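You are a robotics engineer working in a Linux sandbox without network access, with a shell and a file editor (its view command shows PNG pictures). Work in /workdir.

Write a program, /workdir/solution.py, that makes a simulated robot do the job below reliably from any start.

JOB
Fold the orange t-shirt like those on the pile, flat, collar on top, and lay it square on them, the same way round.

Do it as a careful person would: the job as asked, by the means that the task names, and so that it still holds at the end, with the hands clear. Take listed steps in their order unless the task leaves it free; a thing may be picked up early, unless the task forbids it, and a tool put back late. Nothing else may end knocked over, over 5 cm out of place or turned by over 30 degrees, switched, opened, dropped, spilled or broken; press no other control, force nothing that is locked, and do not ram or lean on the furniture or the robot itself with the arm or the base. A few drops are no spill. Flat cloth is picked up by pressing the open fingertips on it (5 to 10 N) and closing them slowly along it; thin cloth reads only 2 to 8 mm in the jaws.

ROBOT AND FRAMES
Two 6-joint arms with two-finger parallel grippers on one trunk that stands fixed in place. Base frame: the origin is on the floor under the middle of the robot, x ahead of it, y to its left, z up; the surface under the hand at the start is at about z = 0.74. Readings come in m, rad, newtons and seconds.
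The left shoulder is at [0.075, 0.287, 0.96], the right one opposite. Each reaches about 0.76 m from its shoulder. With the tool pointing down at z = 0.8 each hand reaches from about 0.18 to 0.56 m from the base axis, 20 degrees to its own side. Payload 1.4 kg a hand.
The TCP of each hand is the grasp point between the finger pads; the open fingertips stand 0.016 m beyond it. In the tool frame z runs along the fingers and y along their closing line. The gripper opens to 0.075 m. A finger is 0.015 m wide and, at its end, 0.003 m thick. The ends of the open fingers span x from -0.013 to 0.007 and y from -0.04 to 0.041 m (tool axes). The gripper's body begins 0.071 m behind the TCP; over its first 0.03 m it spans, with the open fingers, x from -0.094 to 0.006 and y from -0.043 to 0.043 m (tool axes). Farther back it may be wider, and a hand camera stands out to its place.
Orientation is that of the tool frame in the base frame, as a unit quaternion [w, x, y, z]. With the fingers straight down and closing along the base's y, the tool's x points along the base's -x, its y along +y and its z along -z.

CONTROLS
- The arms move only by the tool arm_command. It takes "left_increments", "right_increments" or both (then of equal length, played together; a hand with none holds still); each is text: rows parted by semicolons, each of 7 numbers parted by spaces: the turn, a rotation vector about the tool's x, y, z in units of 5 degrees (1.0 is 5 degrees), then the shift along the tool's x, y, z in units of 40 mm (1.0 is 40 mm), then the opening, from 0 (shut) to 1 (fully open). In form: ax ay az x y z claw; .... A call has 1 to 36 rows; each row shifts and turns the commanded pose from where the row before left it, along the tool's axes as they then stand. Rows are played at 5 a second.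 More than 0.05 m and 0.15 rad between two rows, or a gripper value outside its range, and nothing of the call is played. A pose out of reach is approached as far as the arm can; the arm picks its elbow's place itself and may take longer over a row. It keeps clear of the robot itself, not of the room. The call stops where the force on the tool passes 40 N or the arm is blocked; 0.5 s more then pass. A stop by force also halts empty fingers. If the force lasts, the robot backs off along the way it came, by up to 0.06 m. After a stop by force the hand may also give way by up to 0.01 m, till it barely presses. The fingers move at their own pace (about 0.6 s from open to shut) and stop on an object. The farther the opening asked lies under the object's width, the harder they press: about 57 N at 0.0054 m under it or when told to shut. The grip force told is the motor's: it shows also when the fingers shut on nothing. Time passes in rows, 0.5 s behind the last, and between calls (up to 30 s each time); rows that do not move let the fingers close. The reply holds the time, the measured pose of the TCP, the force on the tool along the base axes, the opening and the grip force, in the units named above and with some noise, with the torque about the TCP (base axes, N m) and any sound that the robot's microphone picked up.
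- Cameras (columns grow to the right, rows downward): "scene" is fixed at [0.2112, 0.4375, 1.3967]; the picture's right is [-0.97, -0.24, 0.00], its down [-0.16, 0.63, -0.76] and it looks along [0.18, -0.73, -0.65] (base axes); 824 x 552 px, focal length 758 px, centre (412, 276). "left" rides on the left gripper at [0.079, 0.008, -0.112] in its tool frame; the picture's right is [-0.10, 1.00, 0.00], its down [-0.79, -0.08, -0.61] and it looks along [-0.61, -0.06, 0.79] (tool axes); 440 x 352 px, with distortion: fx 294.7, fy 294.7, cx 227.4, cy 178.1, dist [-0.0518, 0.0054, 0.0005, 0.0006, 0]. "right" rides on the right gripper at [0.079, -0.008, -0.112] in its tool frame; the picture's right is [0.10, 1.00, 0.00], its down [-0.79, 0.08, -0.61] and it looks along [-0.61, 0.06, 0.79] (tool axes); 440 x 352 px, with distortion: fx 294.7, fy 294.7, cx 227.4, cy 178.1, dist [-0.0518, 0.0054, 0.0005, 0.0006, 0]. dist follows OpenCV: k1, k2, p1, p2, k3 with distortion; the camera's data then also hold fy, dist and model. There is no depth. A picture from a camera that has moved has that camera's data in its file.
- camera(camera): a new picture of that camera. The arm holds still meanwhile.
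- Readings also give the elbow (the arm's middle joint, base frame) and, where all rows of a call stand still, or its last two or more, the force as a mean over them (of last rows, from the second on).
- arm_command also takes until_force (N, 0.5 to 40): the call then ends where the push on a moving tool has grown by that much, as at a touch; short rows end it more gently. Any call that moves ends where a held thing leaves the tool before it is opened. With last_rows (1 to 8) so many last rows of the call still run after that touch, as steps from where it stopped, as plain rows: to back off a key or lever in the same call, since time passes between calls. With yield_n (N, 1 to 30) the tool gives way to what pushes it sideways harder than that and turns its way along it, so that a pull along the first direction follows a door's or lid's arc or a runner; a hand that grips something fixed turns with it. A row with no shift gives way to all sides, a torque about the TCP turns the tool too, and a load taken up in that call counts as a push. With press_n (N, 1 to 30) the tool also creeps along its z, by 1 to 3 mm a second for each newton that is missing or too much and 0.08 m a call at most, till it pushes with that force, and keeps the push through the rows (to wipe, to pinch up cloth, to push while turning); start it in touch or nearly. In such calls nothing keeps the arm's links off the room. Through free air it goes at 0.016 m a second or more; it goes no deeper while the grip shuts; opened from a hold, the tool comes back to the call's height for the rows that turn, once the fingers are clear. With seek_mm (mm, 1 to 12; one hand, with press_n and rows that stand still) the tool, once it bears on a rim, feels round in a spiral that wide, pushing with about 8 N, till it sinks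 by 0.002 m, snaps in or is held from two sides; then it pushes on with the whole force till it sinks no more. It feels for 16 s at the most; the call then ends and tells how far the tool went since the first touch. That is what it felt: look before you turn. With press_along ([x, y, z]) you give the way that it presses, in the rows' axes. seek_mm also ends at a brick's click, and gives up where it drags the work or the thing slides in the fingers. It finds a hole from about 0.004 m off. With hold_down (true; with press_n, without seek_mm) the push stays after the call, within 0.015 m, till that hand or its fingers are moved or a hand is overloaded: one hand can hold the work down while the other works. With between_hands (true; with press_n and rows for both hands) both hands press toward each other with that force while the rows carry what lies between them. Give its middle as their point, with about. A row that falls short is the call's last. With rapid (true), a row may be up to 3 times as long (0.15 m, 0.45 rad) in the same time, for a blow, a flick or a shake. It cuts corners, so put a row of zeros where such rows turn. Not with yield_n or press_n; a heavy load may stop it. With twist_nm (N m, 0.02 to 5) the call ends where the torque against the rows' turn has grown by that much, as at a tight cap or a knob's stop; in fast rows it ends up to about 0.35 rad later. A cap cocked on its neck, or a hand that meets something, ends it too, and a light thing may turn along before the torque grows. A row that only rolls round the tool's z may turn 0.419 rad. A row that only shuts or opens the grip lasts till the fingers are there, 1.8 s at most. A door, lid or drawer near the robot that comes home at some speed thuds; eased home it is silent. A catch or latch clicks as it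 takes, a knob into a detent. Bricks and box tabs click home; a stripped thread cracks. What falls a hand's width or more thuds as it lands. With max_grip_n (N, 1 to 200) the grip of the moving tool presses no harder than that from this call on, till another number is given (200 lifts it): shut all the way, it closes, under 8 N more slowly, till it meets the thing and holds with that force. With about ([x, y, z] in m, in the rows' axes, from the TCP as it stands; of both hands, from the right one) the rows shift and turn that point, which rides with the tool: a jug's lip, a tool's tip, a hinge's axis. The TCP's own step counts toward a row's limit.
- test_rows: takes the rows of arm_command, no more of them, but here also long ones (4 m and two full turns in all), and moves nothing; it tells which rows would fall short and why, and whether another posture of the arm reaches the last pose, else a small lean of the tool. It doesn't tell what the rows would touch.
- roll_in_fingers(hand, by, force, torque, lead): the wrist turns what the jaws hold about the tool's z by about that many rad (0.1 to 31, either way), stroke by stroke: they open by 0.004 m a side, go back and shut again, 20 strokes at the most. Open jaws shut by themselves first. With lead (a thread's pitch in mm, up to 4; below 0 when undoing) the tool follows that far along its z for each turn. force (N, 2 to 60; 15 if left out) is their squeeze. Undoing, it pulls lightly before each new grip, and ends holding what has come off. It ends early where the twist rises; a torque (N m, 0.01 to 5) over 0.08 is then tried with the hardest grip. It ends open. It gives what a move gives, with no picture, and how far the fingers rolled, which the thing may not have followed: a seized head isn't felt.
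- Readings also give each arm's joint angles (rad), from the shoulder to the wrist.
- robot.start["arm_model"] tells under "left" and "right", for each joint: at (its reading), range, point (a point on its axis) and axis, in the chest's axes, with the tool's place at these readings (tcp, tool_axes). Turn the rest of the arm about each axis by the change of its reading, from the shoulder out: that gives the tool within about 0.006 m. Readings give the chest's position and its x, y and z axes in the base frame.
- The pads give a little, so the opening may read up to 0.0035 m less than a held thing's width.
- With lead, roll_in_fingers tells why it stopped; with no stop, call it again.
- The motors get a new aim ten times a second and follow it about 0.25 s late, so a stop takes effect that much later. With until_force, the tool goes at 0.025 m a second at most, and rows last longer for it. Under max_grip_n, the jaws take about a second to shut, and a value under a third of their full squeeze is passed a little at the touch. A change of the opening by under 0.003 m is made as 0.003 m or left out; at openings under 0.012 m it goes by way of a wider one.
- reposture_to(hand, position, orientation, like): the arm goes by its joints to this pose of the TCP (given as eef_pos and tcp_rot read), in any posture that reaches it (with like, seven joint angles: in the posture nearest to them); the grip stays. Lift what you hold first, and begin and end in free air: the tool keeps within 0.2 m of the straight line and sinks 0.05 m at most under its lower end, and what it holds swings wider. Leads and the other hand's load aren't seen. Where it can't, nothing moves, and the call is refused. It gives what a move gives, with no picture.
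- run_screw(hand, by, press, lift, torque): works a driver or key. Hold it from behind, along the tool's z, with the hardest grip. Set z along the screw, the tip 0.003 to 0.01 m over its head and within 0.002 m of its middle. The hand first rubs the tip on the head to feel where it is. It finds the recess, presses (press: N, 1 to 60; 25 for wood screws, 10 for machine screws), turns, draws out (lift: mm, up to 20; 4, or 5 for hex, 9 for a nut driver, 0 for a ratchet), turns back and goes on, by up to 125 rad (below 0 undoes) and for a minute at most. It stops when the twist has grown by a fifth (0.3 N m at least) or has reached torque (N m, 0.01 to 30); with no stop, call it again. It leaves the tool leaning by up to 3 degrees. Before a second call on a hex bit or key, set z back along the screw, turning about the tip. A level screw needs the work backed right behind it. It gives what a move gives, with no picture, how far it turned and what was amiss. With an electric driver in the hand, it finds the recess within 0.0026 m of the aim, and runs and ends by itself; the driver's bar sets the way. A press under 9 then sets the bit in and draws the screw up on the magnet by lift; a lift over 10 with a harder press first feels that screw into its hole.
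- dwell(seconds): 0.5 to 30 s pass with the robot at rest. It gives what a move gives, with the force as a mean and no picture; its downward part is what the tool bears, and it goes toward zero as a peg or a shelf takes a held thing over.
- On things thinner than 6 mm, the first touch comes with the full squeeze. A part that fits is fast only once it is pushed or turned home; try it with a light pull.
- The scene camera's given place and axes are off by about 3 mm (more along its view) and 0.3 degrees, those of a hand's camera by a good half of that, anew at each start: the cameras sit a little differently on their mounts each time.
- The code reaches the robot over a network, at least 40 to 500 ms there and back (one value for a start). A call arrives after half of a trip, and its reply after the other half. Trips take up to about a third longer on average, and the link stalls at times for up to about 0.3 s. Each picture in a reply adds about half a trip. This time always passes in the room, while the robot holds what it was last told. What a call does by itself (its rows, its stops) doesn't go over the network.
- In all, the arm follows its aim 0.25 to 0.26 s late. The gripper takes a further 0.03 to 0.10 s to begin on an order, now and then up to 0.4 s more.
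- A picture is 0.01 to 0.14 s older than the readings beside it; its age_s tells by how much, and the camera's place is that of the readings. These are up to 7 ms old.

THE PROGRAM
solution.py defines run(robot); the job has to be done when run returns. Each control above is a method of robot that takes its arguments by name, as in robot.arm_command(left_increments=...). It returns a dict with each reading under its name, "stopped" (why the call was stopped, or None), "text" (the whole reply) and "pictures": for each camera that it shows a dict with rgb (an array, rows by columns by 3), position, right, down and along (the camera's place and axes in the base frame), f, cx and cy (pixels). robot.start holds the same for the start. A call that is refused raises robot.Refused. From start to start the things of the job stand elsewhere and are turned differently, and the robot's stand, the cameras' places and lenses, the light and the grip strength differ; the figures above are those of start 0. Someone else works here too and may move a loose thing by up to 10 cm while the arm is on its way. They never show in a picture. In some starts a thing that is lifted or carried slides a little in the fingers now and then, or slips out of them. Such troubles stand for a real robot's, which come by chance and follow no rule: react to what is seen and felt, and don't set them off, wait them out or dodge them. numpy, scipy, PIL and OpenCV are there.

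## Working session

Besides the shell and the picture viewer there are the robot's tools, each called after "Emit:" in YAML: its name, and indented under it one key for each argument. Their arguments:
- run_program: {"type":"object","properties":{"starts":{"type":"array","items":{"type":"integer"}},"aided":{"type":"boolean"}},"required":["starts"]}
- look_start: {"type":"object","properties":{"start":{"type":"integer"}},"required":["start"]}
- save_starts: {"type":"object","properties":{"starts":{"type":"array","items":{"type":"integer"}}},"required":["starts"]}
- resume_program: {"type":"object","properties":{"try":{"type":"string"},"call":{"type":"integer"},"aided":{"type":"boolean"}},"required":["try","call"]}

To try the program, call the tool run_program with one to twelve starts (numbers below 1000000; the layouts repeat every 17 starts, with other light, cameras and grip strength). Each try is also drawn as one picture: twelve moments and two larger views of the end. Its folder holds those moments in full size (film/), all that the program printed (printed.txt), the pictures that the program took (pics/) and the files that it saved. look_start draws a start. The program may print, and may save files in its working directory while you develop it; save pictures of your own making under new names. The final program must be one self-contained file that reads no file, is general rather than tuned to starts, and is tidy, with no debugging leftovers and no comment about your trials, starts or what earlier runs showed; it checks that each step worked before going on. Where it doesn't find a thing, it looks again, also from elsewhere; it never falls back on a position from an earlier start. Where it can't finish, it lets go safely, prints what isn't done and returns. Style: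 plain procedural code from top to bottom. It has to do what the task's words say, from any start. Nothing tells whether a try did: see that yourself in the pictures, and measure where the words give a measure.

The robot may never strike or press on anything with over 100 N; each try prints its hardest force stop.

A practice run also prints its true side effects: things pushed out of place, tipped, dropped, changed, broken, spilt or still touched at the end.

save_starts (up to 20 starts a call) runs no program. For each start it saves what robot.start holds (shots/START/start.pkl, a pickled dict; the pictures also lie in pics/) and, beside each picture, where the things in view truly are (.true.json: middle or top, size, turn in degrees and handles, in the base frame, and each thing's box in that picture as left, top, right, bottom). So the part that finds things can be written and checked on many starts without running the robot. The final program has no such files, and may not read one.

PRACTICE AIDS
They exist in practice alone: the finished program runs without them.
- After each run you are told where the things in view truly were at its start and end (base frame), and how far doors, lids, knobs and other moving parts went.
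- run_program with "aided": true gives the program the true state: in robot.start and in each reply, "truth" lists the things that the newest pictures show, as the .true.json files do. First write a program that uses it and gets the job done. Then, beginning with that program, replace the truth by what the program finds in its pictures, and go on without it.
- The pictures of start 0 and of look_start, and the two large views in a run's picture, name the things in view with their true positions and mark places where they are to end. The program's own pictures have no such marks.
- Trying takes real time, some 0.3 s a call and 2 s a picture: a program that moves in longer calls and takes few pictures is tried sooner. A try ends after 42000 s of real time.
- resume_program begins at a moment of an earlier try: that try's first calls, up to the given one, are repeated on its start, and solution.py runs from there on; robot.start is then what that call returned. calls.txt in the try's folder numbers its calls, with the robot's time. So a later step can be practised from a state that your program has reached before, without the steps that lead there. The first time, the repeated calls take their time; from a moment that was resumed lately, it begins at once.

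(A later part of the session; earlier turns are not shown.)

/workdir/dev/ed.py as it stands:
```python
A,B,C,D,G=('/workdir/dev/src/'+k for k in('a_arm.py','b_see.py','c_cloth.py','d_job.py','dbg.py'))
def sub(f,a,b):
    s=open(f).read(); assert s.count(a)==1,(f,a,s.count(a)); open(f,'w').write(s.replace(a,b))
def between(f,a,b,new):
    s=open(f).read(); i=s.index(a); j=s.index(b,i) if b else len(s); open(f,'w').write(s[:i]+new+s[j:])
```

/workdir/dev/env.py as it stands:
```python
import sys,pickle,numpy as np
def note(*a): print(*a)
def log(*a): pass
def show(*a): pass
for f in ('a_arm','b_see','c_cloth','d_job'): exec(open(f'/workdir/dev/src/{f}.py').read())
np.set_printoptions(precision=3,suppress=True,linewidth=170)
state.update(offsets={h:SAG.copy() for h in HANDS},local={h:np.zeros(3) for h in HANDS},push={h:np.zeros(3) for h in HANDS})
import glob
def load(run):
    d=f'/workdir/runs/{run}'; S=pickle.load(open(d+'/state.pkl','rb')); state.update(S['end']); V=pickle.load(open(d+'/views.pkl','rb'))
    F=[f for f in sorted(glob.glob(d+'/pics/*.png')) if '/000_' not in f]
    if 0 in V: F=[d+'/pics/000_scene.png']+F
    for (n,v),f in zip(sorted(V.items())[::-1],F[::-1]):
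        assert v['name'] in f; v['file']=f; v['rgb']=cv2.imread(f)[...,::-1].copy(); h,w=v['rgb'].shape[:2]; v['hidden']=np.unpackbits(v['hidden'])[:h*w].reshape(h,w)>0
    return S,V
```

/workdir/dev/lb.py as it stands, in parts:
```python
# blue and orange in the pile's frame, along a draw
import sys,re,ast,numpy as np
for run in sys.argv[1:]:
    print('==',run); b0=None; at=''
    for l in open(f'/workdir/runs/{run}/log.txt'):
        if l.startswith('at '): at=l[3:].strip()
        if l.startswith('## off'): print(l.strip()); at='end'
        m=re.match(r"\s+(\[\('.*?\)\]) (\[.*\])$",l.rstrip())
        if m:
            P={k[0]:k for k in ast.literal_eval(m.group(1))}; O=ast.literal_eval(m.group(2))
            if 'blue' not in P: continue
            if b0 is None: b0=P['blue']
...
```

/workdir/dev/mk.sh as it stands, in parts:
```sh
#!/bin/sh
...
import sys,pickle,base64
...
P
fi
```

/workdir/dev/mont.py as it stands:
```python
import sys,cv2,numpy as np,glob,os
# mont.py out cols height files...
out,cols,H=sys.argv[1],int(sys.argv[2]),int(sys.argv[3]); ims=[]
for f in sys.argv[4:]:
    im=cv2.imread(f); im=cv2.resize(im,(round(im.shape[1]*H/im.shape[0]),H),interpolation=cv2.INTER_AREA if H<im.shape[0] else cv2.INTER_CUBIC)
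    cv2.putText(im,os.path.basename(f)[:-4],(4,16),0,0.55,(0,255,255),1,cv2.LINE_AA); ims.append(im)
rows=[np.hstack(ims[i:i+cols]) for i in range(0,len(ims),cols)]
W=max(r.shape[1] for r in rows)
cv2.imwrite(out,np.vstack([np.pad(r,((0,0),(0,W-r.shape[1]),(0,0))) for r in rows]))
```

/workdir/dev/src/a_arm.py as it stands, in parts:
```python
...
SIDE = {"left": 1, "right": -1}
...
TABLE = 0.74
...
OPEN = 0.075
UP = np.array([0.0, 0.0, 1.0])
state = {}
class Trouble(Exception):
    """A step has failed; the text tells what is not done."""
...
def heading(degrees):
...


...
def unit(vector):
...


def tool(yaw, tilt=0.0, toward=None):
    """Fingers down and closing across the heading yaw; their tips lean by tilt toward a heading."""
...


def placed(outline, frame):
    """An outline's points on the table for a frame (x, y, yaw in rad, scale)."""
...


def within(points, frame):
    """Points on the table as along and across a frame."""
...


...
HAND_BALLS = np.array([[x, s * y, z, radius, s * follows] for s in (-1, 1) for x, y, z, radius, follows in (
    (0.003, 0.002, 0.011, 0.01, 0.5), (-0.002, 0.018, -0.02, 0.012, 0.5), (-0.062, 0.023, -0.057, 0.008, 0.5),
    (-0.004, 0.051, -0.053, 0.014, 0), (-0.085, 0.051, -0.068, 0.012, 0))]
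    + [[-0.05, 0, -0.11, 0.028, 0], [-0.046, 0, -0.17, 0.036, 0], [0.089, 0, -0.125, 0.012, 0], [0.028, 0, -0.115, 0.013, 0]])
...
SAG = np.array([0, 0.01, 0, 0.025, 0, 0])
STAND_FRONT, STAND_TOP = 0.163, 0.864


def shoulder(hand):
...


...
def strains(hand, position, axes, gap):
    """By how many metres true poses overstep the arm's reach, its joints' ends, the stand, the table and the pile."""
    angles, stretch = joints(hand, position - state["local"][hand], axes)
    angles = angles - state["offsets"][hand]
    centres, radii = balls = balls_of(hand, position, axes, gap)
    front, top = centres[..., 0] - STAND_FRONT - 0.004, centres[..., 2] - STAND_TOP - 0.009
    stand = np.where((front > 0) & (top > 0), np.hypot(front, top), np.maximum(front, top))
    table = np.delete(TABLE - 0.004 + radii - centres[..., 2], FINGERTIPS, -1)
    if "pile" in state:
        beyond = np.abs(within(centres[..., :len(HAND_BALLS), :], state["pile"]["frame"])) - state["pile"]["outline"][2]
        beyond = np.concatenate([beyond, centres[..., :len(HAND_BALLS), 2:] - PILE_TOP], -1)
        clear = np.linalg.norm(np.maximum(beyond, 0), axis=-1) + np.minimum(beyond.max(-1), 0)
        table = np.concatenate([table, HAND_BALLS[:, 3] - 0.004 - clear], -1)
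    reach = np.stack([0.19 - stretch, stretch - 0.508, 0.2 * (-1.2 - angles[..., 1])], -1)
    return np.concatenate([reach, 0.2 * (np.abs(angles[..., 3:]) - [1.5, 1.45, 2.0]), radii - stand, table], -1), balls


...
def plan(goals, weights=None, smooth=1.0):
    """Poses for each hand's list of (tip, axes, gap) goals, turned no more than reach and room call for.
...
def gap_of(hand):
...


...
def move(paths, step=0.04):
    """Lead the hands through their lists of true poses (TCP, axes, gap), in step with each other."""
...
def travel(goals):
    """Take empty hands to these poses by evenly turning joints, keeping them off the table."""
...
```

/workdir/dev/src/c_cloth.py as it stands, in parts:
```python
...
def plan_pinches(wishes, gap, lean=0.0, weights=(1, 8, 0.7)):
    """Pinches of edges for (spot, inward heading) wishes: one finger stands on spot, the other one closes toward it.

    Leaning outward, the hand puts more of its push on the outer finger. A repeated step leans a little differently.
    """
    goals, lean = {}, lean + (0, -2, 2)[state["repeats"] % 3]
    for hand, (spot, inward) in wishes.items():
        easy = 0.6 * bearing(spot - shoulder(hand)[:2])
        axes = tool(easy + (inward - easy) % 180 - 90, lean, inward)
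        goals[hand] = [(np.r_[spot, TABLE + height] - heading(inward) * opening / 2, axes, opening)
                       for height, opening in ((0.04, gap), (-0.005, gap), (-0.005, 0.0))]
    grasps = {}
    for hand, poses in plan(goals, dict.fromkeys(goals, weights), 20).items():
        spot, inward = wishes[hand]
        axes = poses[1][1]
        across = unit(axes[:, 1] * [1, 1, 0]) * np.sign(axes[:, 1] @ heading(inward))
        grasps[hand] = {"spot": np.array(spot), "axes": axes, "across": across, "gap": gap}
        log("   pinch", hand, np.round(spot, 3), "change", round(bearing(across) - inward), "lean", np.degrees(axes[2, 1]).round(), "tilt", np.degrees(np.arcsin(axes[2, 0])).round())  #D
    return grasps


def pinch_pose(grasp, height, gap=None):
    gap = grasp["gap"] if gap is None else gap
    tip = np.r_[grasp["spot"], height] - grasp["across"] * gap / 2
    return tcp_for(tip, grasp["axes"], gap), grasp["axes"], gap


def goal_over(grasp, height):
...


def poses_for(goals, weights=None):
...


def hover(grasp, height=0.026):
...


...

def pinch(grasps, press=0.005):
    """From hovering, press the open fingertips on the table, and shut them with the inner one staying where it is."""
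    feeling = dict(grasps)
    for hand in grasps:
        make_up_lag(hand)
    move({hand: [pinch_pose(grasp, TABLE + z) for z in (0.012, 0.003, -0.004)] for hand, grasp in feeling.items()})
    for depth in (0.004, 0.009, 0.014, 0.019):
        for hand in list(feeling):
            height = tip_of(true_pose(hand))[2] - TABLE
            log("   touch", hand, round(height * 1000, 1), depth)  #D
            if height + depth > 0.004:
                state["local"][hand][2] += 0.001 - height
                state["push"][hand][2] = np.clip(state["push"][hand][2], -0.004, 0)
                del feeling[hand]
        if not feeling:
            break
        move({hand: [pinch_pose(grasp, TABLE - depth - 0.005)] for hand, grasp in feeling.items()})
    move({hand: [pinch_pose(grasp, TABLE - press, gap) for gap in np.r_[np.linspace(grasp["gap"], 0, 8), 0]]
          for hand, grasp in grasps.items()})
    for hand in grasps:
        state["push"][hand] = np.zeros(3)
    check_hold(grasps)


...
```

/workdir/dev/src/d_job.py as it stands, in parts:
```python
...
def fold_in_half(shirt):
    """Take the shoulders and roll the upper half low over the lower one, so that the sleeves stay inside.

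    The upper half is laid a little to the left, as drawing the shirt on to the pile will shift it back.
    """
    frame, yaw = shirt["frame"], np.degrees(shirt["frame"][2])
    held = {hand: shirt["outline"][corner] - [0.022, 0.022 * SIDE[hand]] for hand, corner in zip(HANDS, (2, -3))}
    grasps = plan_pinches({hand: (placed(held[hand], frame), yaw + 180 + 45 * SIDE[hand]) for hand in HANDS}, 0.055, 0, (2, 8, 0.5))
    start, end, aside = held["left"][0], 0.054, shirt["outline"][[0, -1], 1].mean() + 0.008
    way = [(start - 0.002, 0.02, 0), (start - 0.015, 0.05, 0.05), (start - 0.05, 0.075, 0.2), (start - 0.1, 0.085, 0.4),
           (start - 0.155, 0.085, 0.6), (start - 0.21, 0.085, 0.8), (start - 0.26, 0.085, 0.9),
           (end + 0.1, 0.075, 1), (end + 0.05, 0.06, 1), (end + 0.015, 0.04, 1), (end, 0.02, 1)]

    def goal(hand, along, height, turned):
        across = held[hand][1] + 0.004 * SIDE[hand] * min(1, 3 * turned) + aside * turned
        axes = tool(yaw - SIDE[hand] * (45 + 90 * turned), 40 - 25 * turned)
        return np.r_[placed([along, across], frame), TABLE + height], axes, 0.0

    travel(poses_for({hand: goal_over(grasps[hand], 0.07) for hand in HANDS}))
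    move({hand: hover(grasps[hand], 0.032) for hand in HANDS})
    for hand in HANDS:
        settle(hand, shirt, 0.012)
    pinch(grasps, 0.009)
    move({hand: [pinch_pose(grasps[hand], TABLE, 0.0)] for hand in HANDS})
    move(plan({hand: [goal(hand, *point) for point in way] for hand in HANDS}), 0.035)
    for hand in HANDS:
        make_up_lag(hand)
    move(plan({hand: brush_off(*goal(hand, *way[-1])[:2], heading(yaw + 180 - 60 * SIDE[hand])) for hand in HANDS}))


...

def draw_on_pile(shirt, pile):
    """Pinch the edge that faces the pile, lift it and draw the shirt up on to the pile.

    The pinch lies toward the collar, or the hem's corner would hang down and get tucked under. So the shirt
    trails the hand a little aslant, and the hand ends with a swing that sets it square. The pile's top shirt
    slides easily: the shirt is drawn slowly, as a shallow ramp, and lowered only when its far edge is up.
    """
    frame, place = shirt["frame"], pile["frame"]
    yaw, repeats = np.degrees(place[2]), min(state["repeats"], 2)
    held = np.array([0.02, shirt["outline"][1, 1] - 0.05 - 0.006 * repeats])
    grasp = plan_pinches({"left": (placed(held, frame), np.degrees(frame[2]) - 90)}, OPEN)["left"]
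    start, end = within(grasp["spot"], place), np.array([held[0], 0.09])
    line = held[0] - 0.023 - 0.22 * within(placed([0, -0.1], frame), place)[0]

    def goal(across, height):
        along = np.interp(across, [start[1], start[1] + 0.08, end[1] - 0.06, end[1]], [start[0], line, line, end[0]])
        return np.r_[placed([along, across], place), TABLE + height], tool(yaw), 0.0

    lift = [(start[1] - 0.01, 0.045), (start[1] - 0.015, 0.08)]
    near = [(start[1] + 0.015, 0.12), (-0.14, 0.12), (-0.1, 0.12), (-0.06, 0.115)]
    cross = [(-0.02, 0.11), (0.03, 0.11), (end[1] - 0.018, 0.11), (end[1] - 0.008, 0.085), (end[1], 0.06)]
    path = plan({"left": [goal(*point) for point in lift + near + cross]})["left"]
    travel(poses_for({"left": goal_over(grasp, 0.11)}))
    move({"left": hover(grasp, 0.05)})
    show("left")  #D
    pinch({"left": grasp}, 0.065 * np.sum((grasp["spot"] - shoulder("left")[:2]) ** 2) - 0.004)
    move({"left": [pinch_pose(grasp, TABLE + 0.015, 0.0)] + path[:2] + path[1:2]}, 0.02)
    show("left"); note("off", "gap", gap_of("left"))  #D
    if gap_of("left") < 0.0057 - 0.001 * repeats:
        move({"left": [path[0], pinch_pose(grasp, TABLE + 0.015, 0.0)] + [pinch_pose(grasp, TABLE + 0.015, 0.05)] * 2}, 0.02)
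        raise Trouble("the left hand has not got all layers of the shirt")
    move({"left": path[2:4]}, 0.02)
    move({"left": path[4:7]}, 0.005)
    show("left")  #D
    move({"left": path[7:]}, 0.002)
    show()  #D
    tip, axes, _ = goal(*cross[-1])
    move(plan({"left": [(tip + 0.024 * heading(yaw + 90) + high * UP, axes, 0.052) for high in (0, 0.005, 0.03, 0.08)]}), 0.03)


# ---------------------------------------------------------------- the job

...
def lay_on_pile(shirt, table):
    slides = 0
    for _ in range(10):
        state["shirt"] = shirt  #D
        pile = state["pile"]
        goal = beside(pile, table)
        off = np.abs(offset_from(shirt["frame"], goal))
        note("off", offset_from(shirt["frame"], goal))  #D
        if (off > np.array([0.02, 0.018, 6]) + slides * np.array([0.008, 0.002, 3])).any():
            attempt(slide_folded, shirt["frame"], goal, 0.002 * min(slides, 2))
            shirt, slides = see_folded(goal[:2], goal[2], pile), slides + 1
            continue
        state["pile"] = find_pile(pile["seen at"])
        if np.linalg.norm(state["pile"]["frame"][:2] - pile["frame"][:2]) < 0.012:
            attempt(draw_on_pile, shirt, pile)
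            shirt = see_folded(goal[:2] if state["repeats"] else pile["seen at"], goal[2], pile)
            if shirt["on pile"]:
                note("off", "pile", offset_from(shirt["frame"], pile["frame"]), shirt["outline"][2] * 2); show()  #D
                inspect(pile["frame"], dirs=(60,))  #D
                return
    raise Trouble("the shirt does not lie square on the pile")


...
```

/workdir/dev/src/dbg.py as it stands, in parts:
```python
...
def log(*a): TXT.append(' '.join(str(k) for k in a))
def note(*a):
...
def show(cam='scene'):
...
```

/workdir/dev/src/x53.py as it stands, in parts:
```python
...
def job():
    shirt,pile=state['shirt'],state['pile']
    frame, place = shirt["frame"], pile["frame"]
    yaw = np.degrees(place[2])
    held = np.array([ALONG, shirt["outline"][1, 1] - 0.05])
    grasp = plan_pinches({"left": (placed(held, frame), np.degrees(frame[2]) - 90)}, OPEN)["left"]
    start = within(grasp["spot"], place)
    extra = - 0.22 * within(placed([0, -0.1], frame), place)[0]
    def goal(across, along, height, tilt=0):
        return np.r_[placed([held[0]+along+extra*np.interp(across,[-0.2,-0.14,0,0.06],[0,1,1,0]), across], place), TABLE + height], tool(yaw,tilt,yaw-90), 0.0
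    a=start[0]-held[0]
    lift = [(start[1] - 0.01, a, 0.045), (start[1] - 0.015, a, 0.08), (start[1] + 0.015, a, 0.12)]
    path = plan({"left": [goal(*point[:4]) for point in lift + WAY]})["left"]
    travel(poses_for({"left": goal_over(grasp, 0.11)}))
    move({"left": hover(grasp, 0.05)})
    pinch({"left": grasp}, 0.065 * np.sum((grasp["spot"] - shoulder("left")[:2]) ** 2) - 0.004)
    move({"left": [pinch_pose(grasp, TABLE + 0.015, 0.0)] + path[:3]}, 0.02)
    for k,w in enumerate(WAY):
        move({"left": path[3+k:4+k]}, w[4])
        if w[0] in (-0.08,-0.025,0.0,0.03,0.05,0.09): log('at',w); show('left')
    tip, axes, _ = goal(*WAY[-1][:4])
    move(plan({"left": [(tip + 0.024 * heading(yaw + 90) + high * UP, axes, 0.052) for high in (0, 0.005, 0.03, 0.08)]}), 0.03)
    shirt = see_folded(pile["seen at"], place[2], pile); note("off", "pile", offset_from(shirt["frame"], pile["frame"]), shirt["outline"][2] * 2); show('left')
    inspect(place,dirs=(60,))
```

```bash
cd /workdir/dev && python3 lb.py 054_start45; python3 fins.py /tmp/f.png 330 054_start45; python3 mont.py /tmp/m.png 2 330 /tmp/f.png $(ls ../runs/054_start45/pics/*_left.png | tail -1)
```

```text
== 054_start45
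(-0.08, -0.025, 0.11, 0, 0.005) blue [0, 0] 0.0 corners [[-120, -230, 10], [115, -200, 7], [69, -27, 83], [-111, -37, 86]] 0.881 [[83, -75], [95, -146], [84, -113]]
(-0.025, -0.025, 0.075, 10, 0.004) blue [0, 0] 0.0 corners [[-117, -211, 10], [115, -169, 7], [76, 11, 53], [-124, -7, 62]] 0.85 [[88, -44], [94, -118], [85, -80]]
(0.0, -0.025, 0.07, 35, 0.002) blue [0, 0] 0.0 corners [[-120, -186, 13], [112, -154, 6], [84, 18, 51], [-128, 10, 59]] 0.839 [[91, -23], [94, -109], [85, -57]]
(0.03, -0.022, 0.07, 38, 0.002) blue [0, 5] 1.0 corners [[-119, -159, 17], [107, -144, 13], [83, 48, 43], [-129, 39, 59]] 0.837 [[89, 4], [95, -108], [85, -26]]
(0.05, -0.016, 0.068, 34, 0.002) blue [0, 13] 1.0 corners [[-119, -144, 24], [106, -134, 13], [90, 59, 54], [-124, 58, 60]] 0.838 [[93, 18], [97, -96], [88, -13]]
(0.09, 0.0, 0.052, 12, 0.002) blue [2, 38] 2.0 corners [[-113, -117, 33], [107, -111, 2], [96, 91, 53], [-120, 87, 62]] 0.826 [[98, 41], [100, -71], [95, 13]]
## off pile [-0.008  0.001  1.112] [0.223 0.206]
end blue [2, 39] 2.0 corners [[-114, -117, 26], [107, -112, 13], [97, 90, 53], [-121, 87, 60]] 0.824 [[100, 41], [101, -73], [96, 10]]
```

View /tmp/m.png

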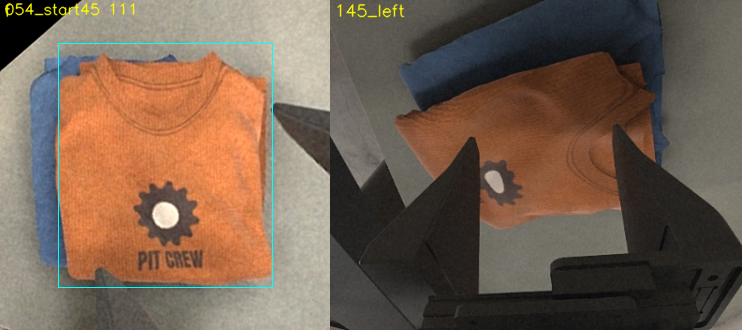

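```bash
cd /workdir/dev && python3 - <<'P'
from ed import *
X='/workdir/dev/src/x53.py'
between(X,"WAY=","ALONG","WAY=[(-0.14,-.025,.12,15,.02),(-0.1,-.025,.115,30,.005),(-0.06,-.025,.11,32,.005),(-0.02,-.025,.105,32,.005),(0.01,-.025,.10,32,.002),(0.045,-.02,.10,32,.002),(0.062,-.012,.095,26,.002),(0.075,-.004,.07,10,.002),(0.085,0,.054,0,.002),(0.115,0.002,.052,0,.002),(0.088,0.002,.05,10,.002)]\n")
sub(X,"(-0.08,-0.025,0.0,0.03,0.05,0.09)","(-0.02,0.045,0.062,0.085,0.115,0.088)")
P
./mk.sh x53.py 046_start45 88
```

```text
(no output)
```

Emit:
resume_program:
  try: "046_start45"
  call: 88
  aided: true

```text
start 45: the program ran to its end; ended at 254 s after 29 calls; force stops 0; side effects: none; picture: runs/055_start45/film.png
truly, at the start (base frame, m): orange t-shirt middle [0.481, -0.057, 0.742], its own corners (two of the hem, then the upper outer ends) [[0.204, -0.212, 0.742], [0.241, 0.151, 0.742], [0.635, 0.203, 0.743], [0.579, -0.343, 0.743]], the middle of its top edge [0.704, -0.08, 0.742], 100% lying open; folded blue t-shirt middle [0.399, 0.404, 0.771], turned -69.0 degrees; folded grey t-shirt middle [0.401, 0.408, 0.75], turned -70.0 degrees
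truly, at the end (base frame, m): orange t-shirt middle [0.384, 0.419, 0.794], its own corners (two of the hem, then the upper outer ends) [[0.454, 0.489, 0.783], [0.506, 0.425, 0.802], [0.404, 0.46, 0.798], [0.36, 0.406, 0.787]], the middle of its top edge [0.474, 0.478, 0.788], 28% lying open; folded blue t-shirt middle [0.399, 0.404, 0.771], turned -69.0 degrees; folded grey t-shirt middle [0.401, 0.408, 0.75], turned -70.0 degrees
[113] off pile [-0.004  0.018  4.417] [0.215 0.223]
```

```bash
cd /workdir/dev; python3 lb.py 055_start45; python3 fins.py /tmp/f.png 330 055_start45; python3 mont.py /tmp/m.png 2 330 /tmp/f.png $(ls ../runs/055_start45/pics/*_left.png | tail -1)
```

```text
== 055_start45
(-0.02, -0.025, 0.105, 32, 0.005) blue [0, 0] 0.0 corners [[-109, -195, 11], [124, -155, 5], [59, 9, 112], [-106, 11, 62]] 0.873 [[71, -25], [98, -119], [84, -60]]
(0.045, -0.02, 0.1, 32, 0.002) blue [0, 0] 0.0 corners [[-110, -150, 28], [118, -112, 36], [60, 70, 108], [-108, 63, 58]] 0.87 [[73, 30], [98, -72], [86, -6]]
(0.062, -0.012, 0.095, 26, 0.002) blue [0, 0] 0.0 corners [[-113, -131, 49], [118, -108, 38], [65, 86, 105], [-105, 83, 58]] 0.867 [[74, 43], [98, -56], [90, 11]]
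(0.085, 0, 0.054, 0, 0.002) blue [0, 0] 0.0 corners [[-111, -119, 58], [120, -104, 41], [76, 99, 73], [-109, 91, 58]] 0.831 [[78, 43], [101, -49], [93, 16]]
(0.115, 0.002, 0.052, 0, 0.002) blue [0, 0] 0.0 corners [[-105, -94, 63], [127, -76, 44], [73, 132, 64], [-108, 114, 56]] 0.828 [[82, 60], [108, -18], [97, 45]]
(0.088, 0.002, 0.05, 10, 0.002) blue [0, 0] 0.0 corners [[-105, -95, 60], [128, -76, 44], [78, 122, 66], [-107, 114, 58]] 0.825 [[82, 60], [107, -19], [97, 42]]
## off pile [-0.004  0.018  4.417] [0.215 0.223]
end blue [0, 0] 0.0 corners [[-105, -96, 60], [128, -76, 44], [81, 128, 55], [-109, 114, 52]] 0.821 [[82, 60], [107, -19], [97, 42]]
```

View /tmp/m.png

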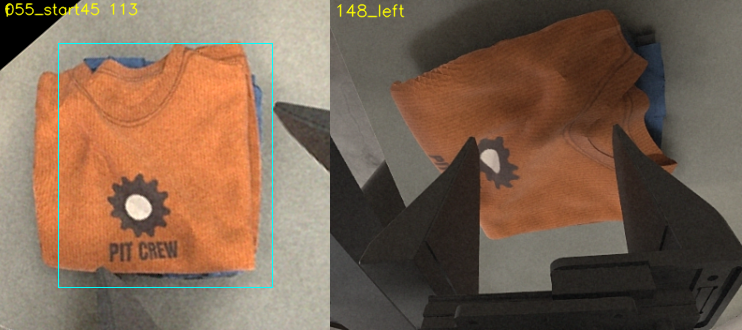

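```bash
cd /workdir/dev && python3 - <<'P'
from ed import *
X='/workdir/dev/src/x53.py'
between(X,"WAY=","def job","WAY=[(-0.14,-.03,.125,15,.02),(-0.1,-.04,.12,30,.005),(-0.06,-.042,.11,32,.005),(-0.02,-.042,.10,32,.005),(0.01,-.042,.095,32,.002),(0.045,-.036,.09,32,.002),(0.062,-.026,.085,26,.002),(0.075,-.013,.07,12,.002),(0.088,0,.054,0,.002)]\nALONG=0.042\n")
sub(X,"(-0.02,0.045,0.062,0.085,0.115,0.088)","(-0.06,0.01,0.045,0.062,0.088)")
P
./mk.sh x53.py 046_start45 88
```

```text
(no output)
```

Emit:
resume_program:
  try: "046_start45"
  call: 88
  aided: true

```text
start 45: the program ran to its end; ended at 247 s after 26 calls; force stops 0; side effects: none; picture: runs/056_start45/film.png
truly, at the start (base frame, m): orange t-shirt middle [0.481, -0.057, 0.742], its own corners (two of the hem, then the upper outer ends) [[0.204, -0.212, 0.742], [0.241, 0.151, 0.742], [0.635, 0.203, 0.743], [0.579, -0.343, 0.743]], the middle of its top edge [0.704, -0.08, 0.742], 100% lying open; folded blue t-shirt middle [0.399, 0.404, 0.771], turned -69.0 degrees; folded grey t-shirt middle [0.401, 0.408, 0.75], turned -70.0 degrees
truly, at the end (base frame, m): orange t-shirt middle [0.391, 0.392, 0.795], its own corners (two of the hem, then the upper outer ends) [[0.479, 0.488, 0.797], [0.514, 0.381, 0.796], [0.412, 0.427, 0.789], [0.368, 0.379, 0.794]], the middle of its top edge [0.486, 0.45, 0.789], 26% lying open; folded blue t-shirt middle [0.393, 0.424, 0.771], turned -67.0 degrees
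[110] off pile [-0.007  0.002 -0.148] [0.222 0.216]
```

```bash
cd /workdir/dev; python3 lb.py 056_start45; python3 fins.py /tmp/f.png 330 056_start45; python3 mont.py /tmp/m.png 2 330 /tmp/f.png $(ls ../runs/056_start45/pics/*_left.png | tail -1)
```

```text
== 056_start45
(-0.06, -0.042, 0.11, 32, 0.005) blue [0, 0] 0.0 corners [[-96, -251, 14], [127, -172, 8], [69, -27, 102], [-117, -126, 48]] 0.883 [[80, -59], [96, -120], [76, -85]]
(0.01, -0.042, 0.095, 32, 0.002) blue [0, 0] 0.0 corners [[-118, -186, 14], [112, -143, 2], [69, 34, 110], [-89, -14, 71]] 0.868 [[78, -11], [89, -108], [74, -37]]
(0.045, -0.036, 0.09, 32, 0.002) blue [0, 1] 0.0 corners [[-118, -156, 23], [107, -112, 19], [72, 67, 105], [-86, 20, 69]] 0.864 [[81, 19], [90, -83], [76, -11]]
(0.062, -0.026, 0.085, 26, 0.002) blue [0, 11] 0.0 corners [[-118, -141, 35], [106, -109, 21], [79, 81, 101], [-83, 40, 68]] 0.861 [[86, 32], [91, -72], [80, 2]]
(0.088, 0, 0.054, 0, 0.002) blue [2, 21] 2.0 corners [[-116, -112, 63], [107, -102, 21], [100, 96, 70], [-67, 69, 63]] 0.835 [[103, 45], [99, -61], [95, 14]]
## off pile [-0.007  0.002 -0.148] [0.222 0.216]
end blue [2, 21] 2.0 corners [[-118, -113, 56], [107, -102, 20], [102, 103, 49], [-69, 68, 63]] 0.831 [[105, 50], [99, -63], [98, 12]]
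```

View /tmp/m.png

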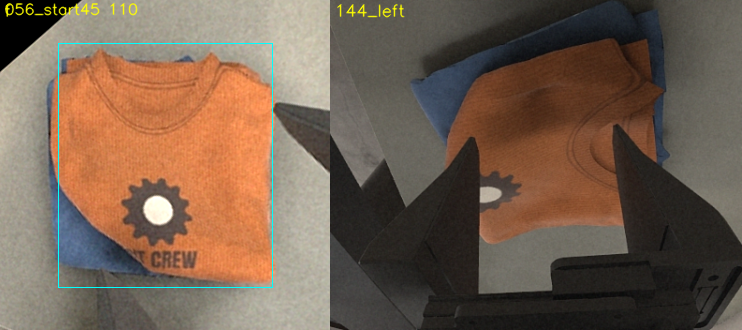

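```bash
cd /workdir/dev && python3 - <<'P'
from ed import *
X='/workdir/dev/src/x53.py'
between(X,"WAY=","def job","WAY=[(-0.14,-.025,.12,(0,0),.02),(-0.09,-.025,.118,(0,0),.005),(-0.06,-.025,.11,(10,15),.005),(-0.02,-.025,.10,(30,22),.005),(0.01,-.025,.10,(32,22),.002),(0.045,-.022,.10,(32,22),.002),(0.062,-.014,.095,(26,20),.002),(0.075,-.005,.07,(10,8),.002),(0.09,0,.054,(0,0),.002)]\nALONG=0.02\n")
sub(X,"tilt=0):","tilt=(0,0)):")
sub(X,"tool(yaw,tilt,yaw-90)","tool(yaw,np.hypot(*tilt),yaw-np.degrees(np.arctan2(*tilt)))")
sub(X,"0.062,0.088)","0.062,0.09)")
P
./mk.sh x53.py 046_start45 88
```

```text
(no output)
```

Emit:
resume_program:
  try: "046_start45"
  call: 88
  aided: true

```text
start 45: the program ran to its end; ended at 247 s after 26 calls; force stops 0; side effects: none; picture: runs/057_start45/film.png
truly, at the start (base frame, m): orange t-shirt middle [0.481, -0.057, 0.742], its own corners (two of the hem, then the upper outer ends) [[0.204, -0.212, 0.742], [0.241, 0.151, 0.742], [0.635, 0.203, 0.743], [0.579, -0.343, 0.743]], the middle of its top edge [0.704, -0.08, 0.742], 100% lying open; folded blue t-shirt middle [0.399, 0.404, 0.771], turned -69.0 degrees; folded grey t-shirt middle [0.401, 0.408, 0.75], turned -70.0 degrees
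truly, at the end (base frame, m): orange t-shirt middle [0.397, 0.405, 0.794], its own corners (two of the hem, then the upper outer ends) [[0.473, 0.501, 0.787], [0.522, 0.422, 0.796], [0.414, 0.45, 0.794], [0.377, 0.388, 0.787]], the middle of its top edge [0.476, 0.473, 0.807], 27% lying open; folded blue t-shirt middle [0.392, 0.417, 0.771], turned -65.0 degrees; folded grey t-shirt middle [0.401, 0.408, 0.75], turned -70.0 degrees
[110] off pile [0.003 0.004 9.587] [0.217 0.216]
```

```bash
cd /workdir/dev; python3 lb.py 057_start45; python3 fins.py /tmp/f.png 330 057_start45; python3 mont.py /tmp/m.png 2 330 /tmp/f.png $(ls ../runs/057_start45/pics/*_left.png | tail -1)
```

```text
== 057_start45
(-0.06, -0.025, 0.11, (10, 15), 0.005) blue [0, 0] 0.0 corners [[-99, -220, 10], [130, -163, 6], [65, -12, 94], [-118, -26, 75]] 0.898 [[77, -48], [104, -113], [83, -80]]
(0.01, -0.025, 0.1, (32, 22), 0.002) blue [0, 2] 1.0 corners [[-87, -179, 10], [134, -110, 5], [68, 50, 88], [-125, 15, 57]] 0.888 [[80, 16], [112, -80], [83, -19]]
(0.045, -0.022, 0.1, (32, 22), 0.002) blue [-1, 11] 4.0 corners [[-80, -152, 20], [135, -85, 27], [67, 85, 85], [-127, 46, 57]] 0.888 [[80, 54], [115, -44], [82, 18]]
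(0.062, -0.014, 0.095, (26, 20), 0.002) blue [-2, 14] 4.0 corners [[-79, -143, 34], [134, -76, 26], [73, 99, 82], [-122, 63, 57]] 0.885 [[86, 69], [118, -33], [88, 32]]
(0.09, 0, 0.054, (0, 0), 0.002) blue [-2, 15] 4.0 corners [[-83, -124, 55], [135, -73, 30], [95, 94, 49], [-115, 80, 62]] 0.831 [[103, 63], [121, -27], [96, 37]]
## off pile [0.003 0.004 9.587] [0.217 0.216]
end blue [-2, 15] 4.0 corners [[-84, -125, 53], [135, -73, 29], [75, 121, 78], [-117, 80, 60]] 0.824 [[104, 64], [121, -27], [97, 37]]
```

View /tmp/m.png

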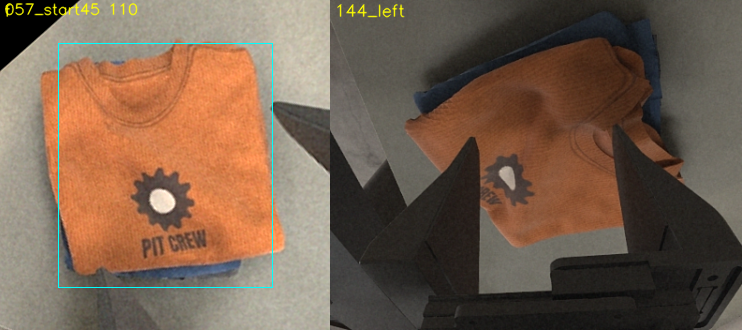

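```bash
cd /workdir/dev && python3 - <<'P'
from ed import *
X='/workdir/dev/src/x53.py'
between(X,"WAY=","def job","WAY=[(-0.14,-.025,.115,(35,-8),.02),(-0.1,-.025,.11,(35,-8),.005),(-0.06,-.025,.098,(35,-8),.005),(-0.02,-.025,.088,(35,-8),.005),(0.01,-.022,.082,(35,-8),.002),(0.03,-.018,.078,(35,-8),.002),(0.05,-.012,.072,(30,-5),.002),(0.078,0,.068,(22,0),.002),(0.074,.008,.095,(-10,28),.004),(0.083,.006,.066,(0,20),.004),(0.09,-.002,.052,(0,0),.004)]\nALONG=0.02\n")
sub(X,"[(start[1] - 0.01, a, 0.045), (start[1] - 0.015, a, 0.08), (start[1] + 0.015, a, 0.12)]","[(start[1] - 0.01, a, 0.045), (start[1] - 0.01, a, 0.08, (15,0)), (start[1] + 0.015, a, 0.11, (30,0))]")
sub(X,"(-0.06,0.01,0.045,0.062,0.09)","(0.03,0.078,0.074,0.083,0.09)")
P
./mk.sh x53.py 046_start45 88
```

```text
(no output)
```

Emit:
resume_program:
  try: "046_start45"
  call: 88
  aided: true

```text
start 45: the program ran to its end; ended at 249 s after 28 calls; force stops 0; side effects: none; picture: runs/058_start45/film.png
truly, at the start (base frame, m): orange t-shirt middle [0.481, -0.057, 0.742], its own corners (two of the hem, then the upper outer ends) [[0.204, -0.212, 0.742], [0.241, 0.151, 0.742], [0.635, 0.203, 0.743], [0.579, -0.343, 0.743]], the middle of its top edge [0.704, -0.08, 0.742], 100% lying open; folded blue t-shirt middle [0.399, 0.404, 0.771], turned -69.0 degrees; folded grey t-shirt middle [0.401, 0.408, 0.75], turned -70.0 degrees
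truly, at the end (base frame, m): orange t-shirt middle [0.396, 0.416, 0.795], its own corners (two of the hem, then the upper outer ends) [[0.482, 0.515, 0.789], [0.521, 0.424, 0.793], [0.415, 0.459, 0.794], [0.373, 0.405, 0.786]], the middle of its top edge [0.488, 0.476, 0.792], 28% lying open; folded blue t-shirt middle [0.399, 0.404, 0.771], turned -69.0 degrees; folded grey t-shirt middle [0.401, 0.408, 0.75], turned -70.0 degrees
[112] off pile [0.011 0.012 4.055] [0.221 0.218]
```

```bash
cd /workdir/dev; python3 lb.py 058_start45; python3 fins.py /tmp/f.png 330 058_start45; python3 mont.py /tmp/m.png 2 330 /tmp/f.png $(ls ../runs/058_start45/pics/*_left.png | tail -1)
```

```text
== 058_start45
(0.03, -0.018, 0.078, (35, -8), 0.002) blue [0, 0] 0.0 corners [[-110, -159, 15], [119, -126, 28], [66, 61, 91], [-107, 41, 51]] 0.849 [[86, -5], [99, -88], [87, -30]]
(0.078, 0, 0.068, (22, 0), 0.002) blue [0, 0] 0.0 corners [[-101, -125, 60], [126, -94, 48], [103, 88, 52], [-107, 81, 54]] 0.839 [[99, 43], [110, -43], [98, 17]]
(0.074, 0.008, 0.095, (-10, 28), 0.004) blue [0, 0] 0.0 corners [[-96, -109, 59], [131, -86, 46], [94, 102, 99], [-94, 100, 58]] 0.9 [[109, 60], [119, -34], [103, 20]]
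(0.083, 0.006, 0.066, (0, 20), 0.004) blue [0, 0] 0.0 corners [[-93, -103, 59], [135, -78, 45], [104, 112, 72], [-93, 105, 53]] 0.868 [[114, 76], [122, -26], [110, 34]]
(0.09, -0.002, 0.052, (0, 0), 0.004) blue [0, 0] 0.0 corners [[-93, -103, 59], [136, -76, 46], [102, 112, 39], [-97, 106, 53]] 0.831 [[118, 73], [121, -24], [109, 35]]
## off pile [0.011 0.012 4.055] [0.221 0.218]
end blue [0, 0] 0.0 corners [[-93, -103, 59], [136, -76, 45], [85, 127, 74], [-99, 105, 51]] 0.825 [[117, 74], [121, -25], [109, 35]]
```

View /tmp/m.png

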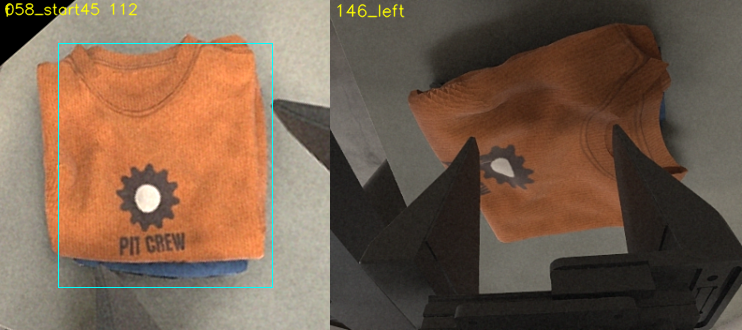

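```bash
cd /workdir/dev && mkdir -p old/src_046 && cp src/*.py old/src_046/ && python3 - <<'P'
from ed import *
sub(A,'''        table = np.concatenate([table, HAND_BALLS[:, 3] - 0.004 - clear], -1)
''','''        wall = np.clip(state["pile"]["frame"][1] + 0.19, *WALL_RANGE)
        table = np.concatenate([table, HAND_BALLS[:, 3] - 0.004 - clear, centres[..., 1] + radii - wall], -1)
''')
sub(A,"STAND_FRONT, STAND_TOP = 0.163, 0.864\n","STAND_FRONT, STAND_TOP = 0.163, 0.864\nWALL_RANGE = 0.56, 0.69\n")
sub(A,"the stand, the table and the pile.","the stand, table, pile and wall.")
sub(C,'''def pinch_pose(grasp, height, gap=None):
    gap = grasp["gap"] if gap is None else gap
    tip = np.r_[grasp["spot"], height] - grasp["across"] * gap / 2
''','''def pinch_pose(grasp, height, gap=None, back=0.0):
    gap = grasp["gap"] if gap is None else gap
    tip = np.r_[grasp["spot"] - back * grasp["outward"], height] - grasp["across"] * gap / 2
''')
sub(C,'''"across": across, "gap": gap}''','''"across": across, "gap": gap,
                        "outward": unit(spot - shoulder(hand)[:2])}''')
sub(C,'''def pinch(grasps, press=0.005):
    """From hovering, press the open fingertips on the table, and shut them with the inner one staying where it is."""
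''','''def pinch(grasps, press=0.005, back=0.0):
    """From hovering, press the open fingertips on the table, and shut them with the inner one staying where it is.

    The fingertips of a stretched arm creep outward under the push; they are held back by so much.
    """
''')
sub(C,"pinch_pose(grasp, TABLE + z) for z in","pinch_pose(grasp, TABLE + z, None, back / 3) for z in")
sub(C,"pinch_pose(grasp, TABLE - depth - 0.005)]","pinch_pose(grasp, TABLE - depth - 0.005, None, back / 3)]")
sub(C,'''    move({hand: [pinch_pose(grasp, TABLE - press, gap) for gap in np.r_[np.linspace(grasp["gap"], 0, 8), 0]]
          for hand, grasp in grasps.items()})''','''    move({hand: [pinch_pose(grasp, TABLE - press, grasp["gap"] * (1 - shut), back * min(1, 0.5 + shut))
                 for shut in np.r_[np.linspace(0, 1, 8), 1]] for hand, grasp in grasps.items()})''')
sub(D,"pinch(grasps, 0.009)","pinch(grasps, 0.009, 0.014)")
sub(D,"- [0.022, 0.022 * SIDE[hand]]","- [0.024, 0.022 * SIDE[hand]]")
sub(D,'held["left"][0], 0.054,','held["left"][0], 0.061,')
between(D,"def draw_on_pile","# ---------------------------------------------------------------- the job",'''def draw_on_pile(shirt, pile):
    """Pinch the edge that faces the pile, lift it and draw the shirt up on to the pile.

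    The pinch lies toward the collar, or the hem's corner would hang down and get tucked under. So the shirt
    trails the hand a little aslant, and the hand ends with a swing that sets it square. The pile's top shirt
    slides easily: the hand goes slowly and leans ahead, so that the shirt arches and its far edge rides up.
    """
    frame, place = shirt["frame"], pile["frame"]
    yaw, repeats = np.degrees(place[2]), min(state["repeats"], 2)
    held = np.array([0.02, shirt["outline"][1, 1] - 0.05 - 0.006 * repeats])
    grasp = plan_pinches({"left": (placed(held, frame), np.degrees(frame[2]) - 90)}, OPEN)["left"]
    start, end = within(grasp["spot"], place), np.array([held[0] - 0.002, 0.087])
    line = held[0] - 0.031 - 0.22 * within(placed([0, -0.1], frame), place)[0]

    def goal(across, height, lean):
        along = np.interp(across, [start[1] + 0.015, start[1] + 0.08, 0, 0.078], [start[0], line, line, end[0]])
        return np.r_[placed([along, across], place), TABLE + height], tool(yaw, lean, yaw - 103), 0.0

    lift = [(start[1] - 0.01, 0.045, 0), (start[1] - 0.01, 0.08, 15)]
    near = [(start[1] + 0.015, 0.11, 30), (-0.14, 0.115, 36), (-0.1, 0.11, 36), (-0.06, 0.098, 36), (-0.02, 0.088, 36)]
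    cross = [(0.01, 0.082, 36), (0.03, 0.078, 36), (0.05, 0.072, 31), (0.075, 0.066, 23), (end[1], 0.052, 12)]
    path = plan({"left": [goal(*point) for point in lift + near + cross]}, {"left": (4, 1, 1)})["left"]
    log('lean', [np.degrees(np.arcsin(p[1][:, 2] @ np.c_[heading(yaw - 90), heading(yaw)])).round().tolist() for p in path[4:]])  #D
    travel(poses_for({"left": goal_over(grasp, 0.11)}))
    move({"left": hover(grasp, 0.05)})
    show("left")  #D
    pinch({"left": grasp}, 0.065 * np.sum((grasp["spot"] - shoulder("left")[:2]) ** 2) - 0.004)
    move({"left": [pinch_pose(grasp, TABLE + 0.015, 0.0)] + path[:2] + path[1:2]}, 0.02)
    note("off", "gap", gap_of("left"))  #D
    if gap_of("left") < 0.0057 - 0.001 * repeats:
        move({"left": [path[0], pinch_pose(grasp, TABLE + 0.015, 0.0)] + [pinch_pose(grasp, TABLE + 0.015, 0.05)] * 2}, 0.02)
        raise Trouble("the left hand has not got all layers of the shirt")
    move({"left": path[2:4]}, 0.02)
    move({"left": path[4:7]}, 0.005)
    log("at -0.02"); show("left")  #D
    move({"left": path[7:9]}, 0.002)
    log("at 0.03"); show("left")  #D
    move({"left": path[9:11]}, 0.002)
    log("at 0.075"); show("left")  #D
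    move({"left": path[11:]}, 0.002)
    tip, axes, _ = goal(*cross[-1])
    move(plan({"left": [(tip + 0.024 * heading(yaw + 90) + high * UP, axes, 0.052) for high in (0, 0.005, 0.03, 0.08)]}), 0.03)


''')
sub(D,'''shirt["outline"][2] * 2); show()  #D''','''shirt["outline"][2] * 2); show("left")  #D''')
P
sed -i 's/0\.004/0.007/' fake.py; grep -n "0.007" fake.py | head; ./mk.sh; time python3 fake.py 2>&1 | tail -30 | cut -c1-200
```

```text
25:            p,R,g=s.pose[h]; low=G['tip_of']((p,R,g))[2]; p=p+[0,0,max(0,0.743-low)]; q=Rot.from_matrix(R).as_quat(); r[h+'_eef_pos']=list(p); r[h+'_tcp_rot']=[q[3],*q[:3]]; r[h+'_finger_gap']=max(0.007,g)
0 folded t=224 {}
1 folded t=220 {}
2 folded t=214 {}
3 folded t=222 {'r1': (0.005, 42)}
4 folded t=228 {'r1': (0.005, 20), 'wall': (0.01, 109)}
5 folded t=219 {}
6 folded t=214 {}
7 folded t=217 {}
8 folded t=213 {}
9 folded t=213 {'r1': (0.004, 40)}
10 folded t=233 {}
11 folded t=214 {'r1': (0.004, 42)}
12 folded t=218 {}
13 folded t=223 {'r1': (0.005, 42)}
14 folded t=220 {}
15 folded t=222 {'r1': (0.005, 20)}
16 folded t=221 {}
real	1m37.795s
user	1m47.574s
sys	0m0.834s
```

```bash
cd /workdir/dev && grep -n "wall" fake.py | cut -c1-250; python3 fake.py 4 >/dev/null; ls -t *.txt ../*.txt 2>/dev/null | head -2; grep -h "^lean\|^\[10[89]\]" log.txt ../log.txt /tmp/log.txt 2>/dev/null | cut -c1-200; grep -n "chdir" fake.py
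```

```text
22:            for key,val in (('arms',G['overlaps'](F['left'][1],F['right'][1]).max()),*[(f'r{q}',max(F[h][0][q] for h in F)) for q in range(6)],('stand',max(F[h][0][6:28].max() for h in F)),('wall',(F['left'][1][0][:,1]+F['left'][1][1]).max()-0.68)
lean [[31.0, -1.0], [29.0, 2.0], [26.0, 4.0], [23.0, 6.0], [17.0, 7.0], [11.0, 8.0], [3.0, 8.0], [-1.0, 7.0]]
[108] draw_on_pile<w<attempt t=218.8 w=6 n=9 l tip=[0.464 0.615 0.794] err=[ 0. -0. -0.] F=[ 0.  0. -0.] gap=0.007 gf=0
[109] draw_on_pile<w<attempt t=220.7 w=6 n=6 l tip=[0.463 0.639 0.874] err=[ 0. -0. -0.] F=[ 0.  0. -0.] gap=0.05199975 gf=0
57:    os.chdir('/tmp')
```

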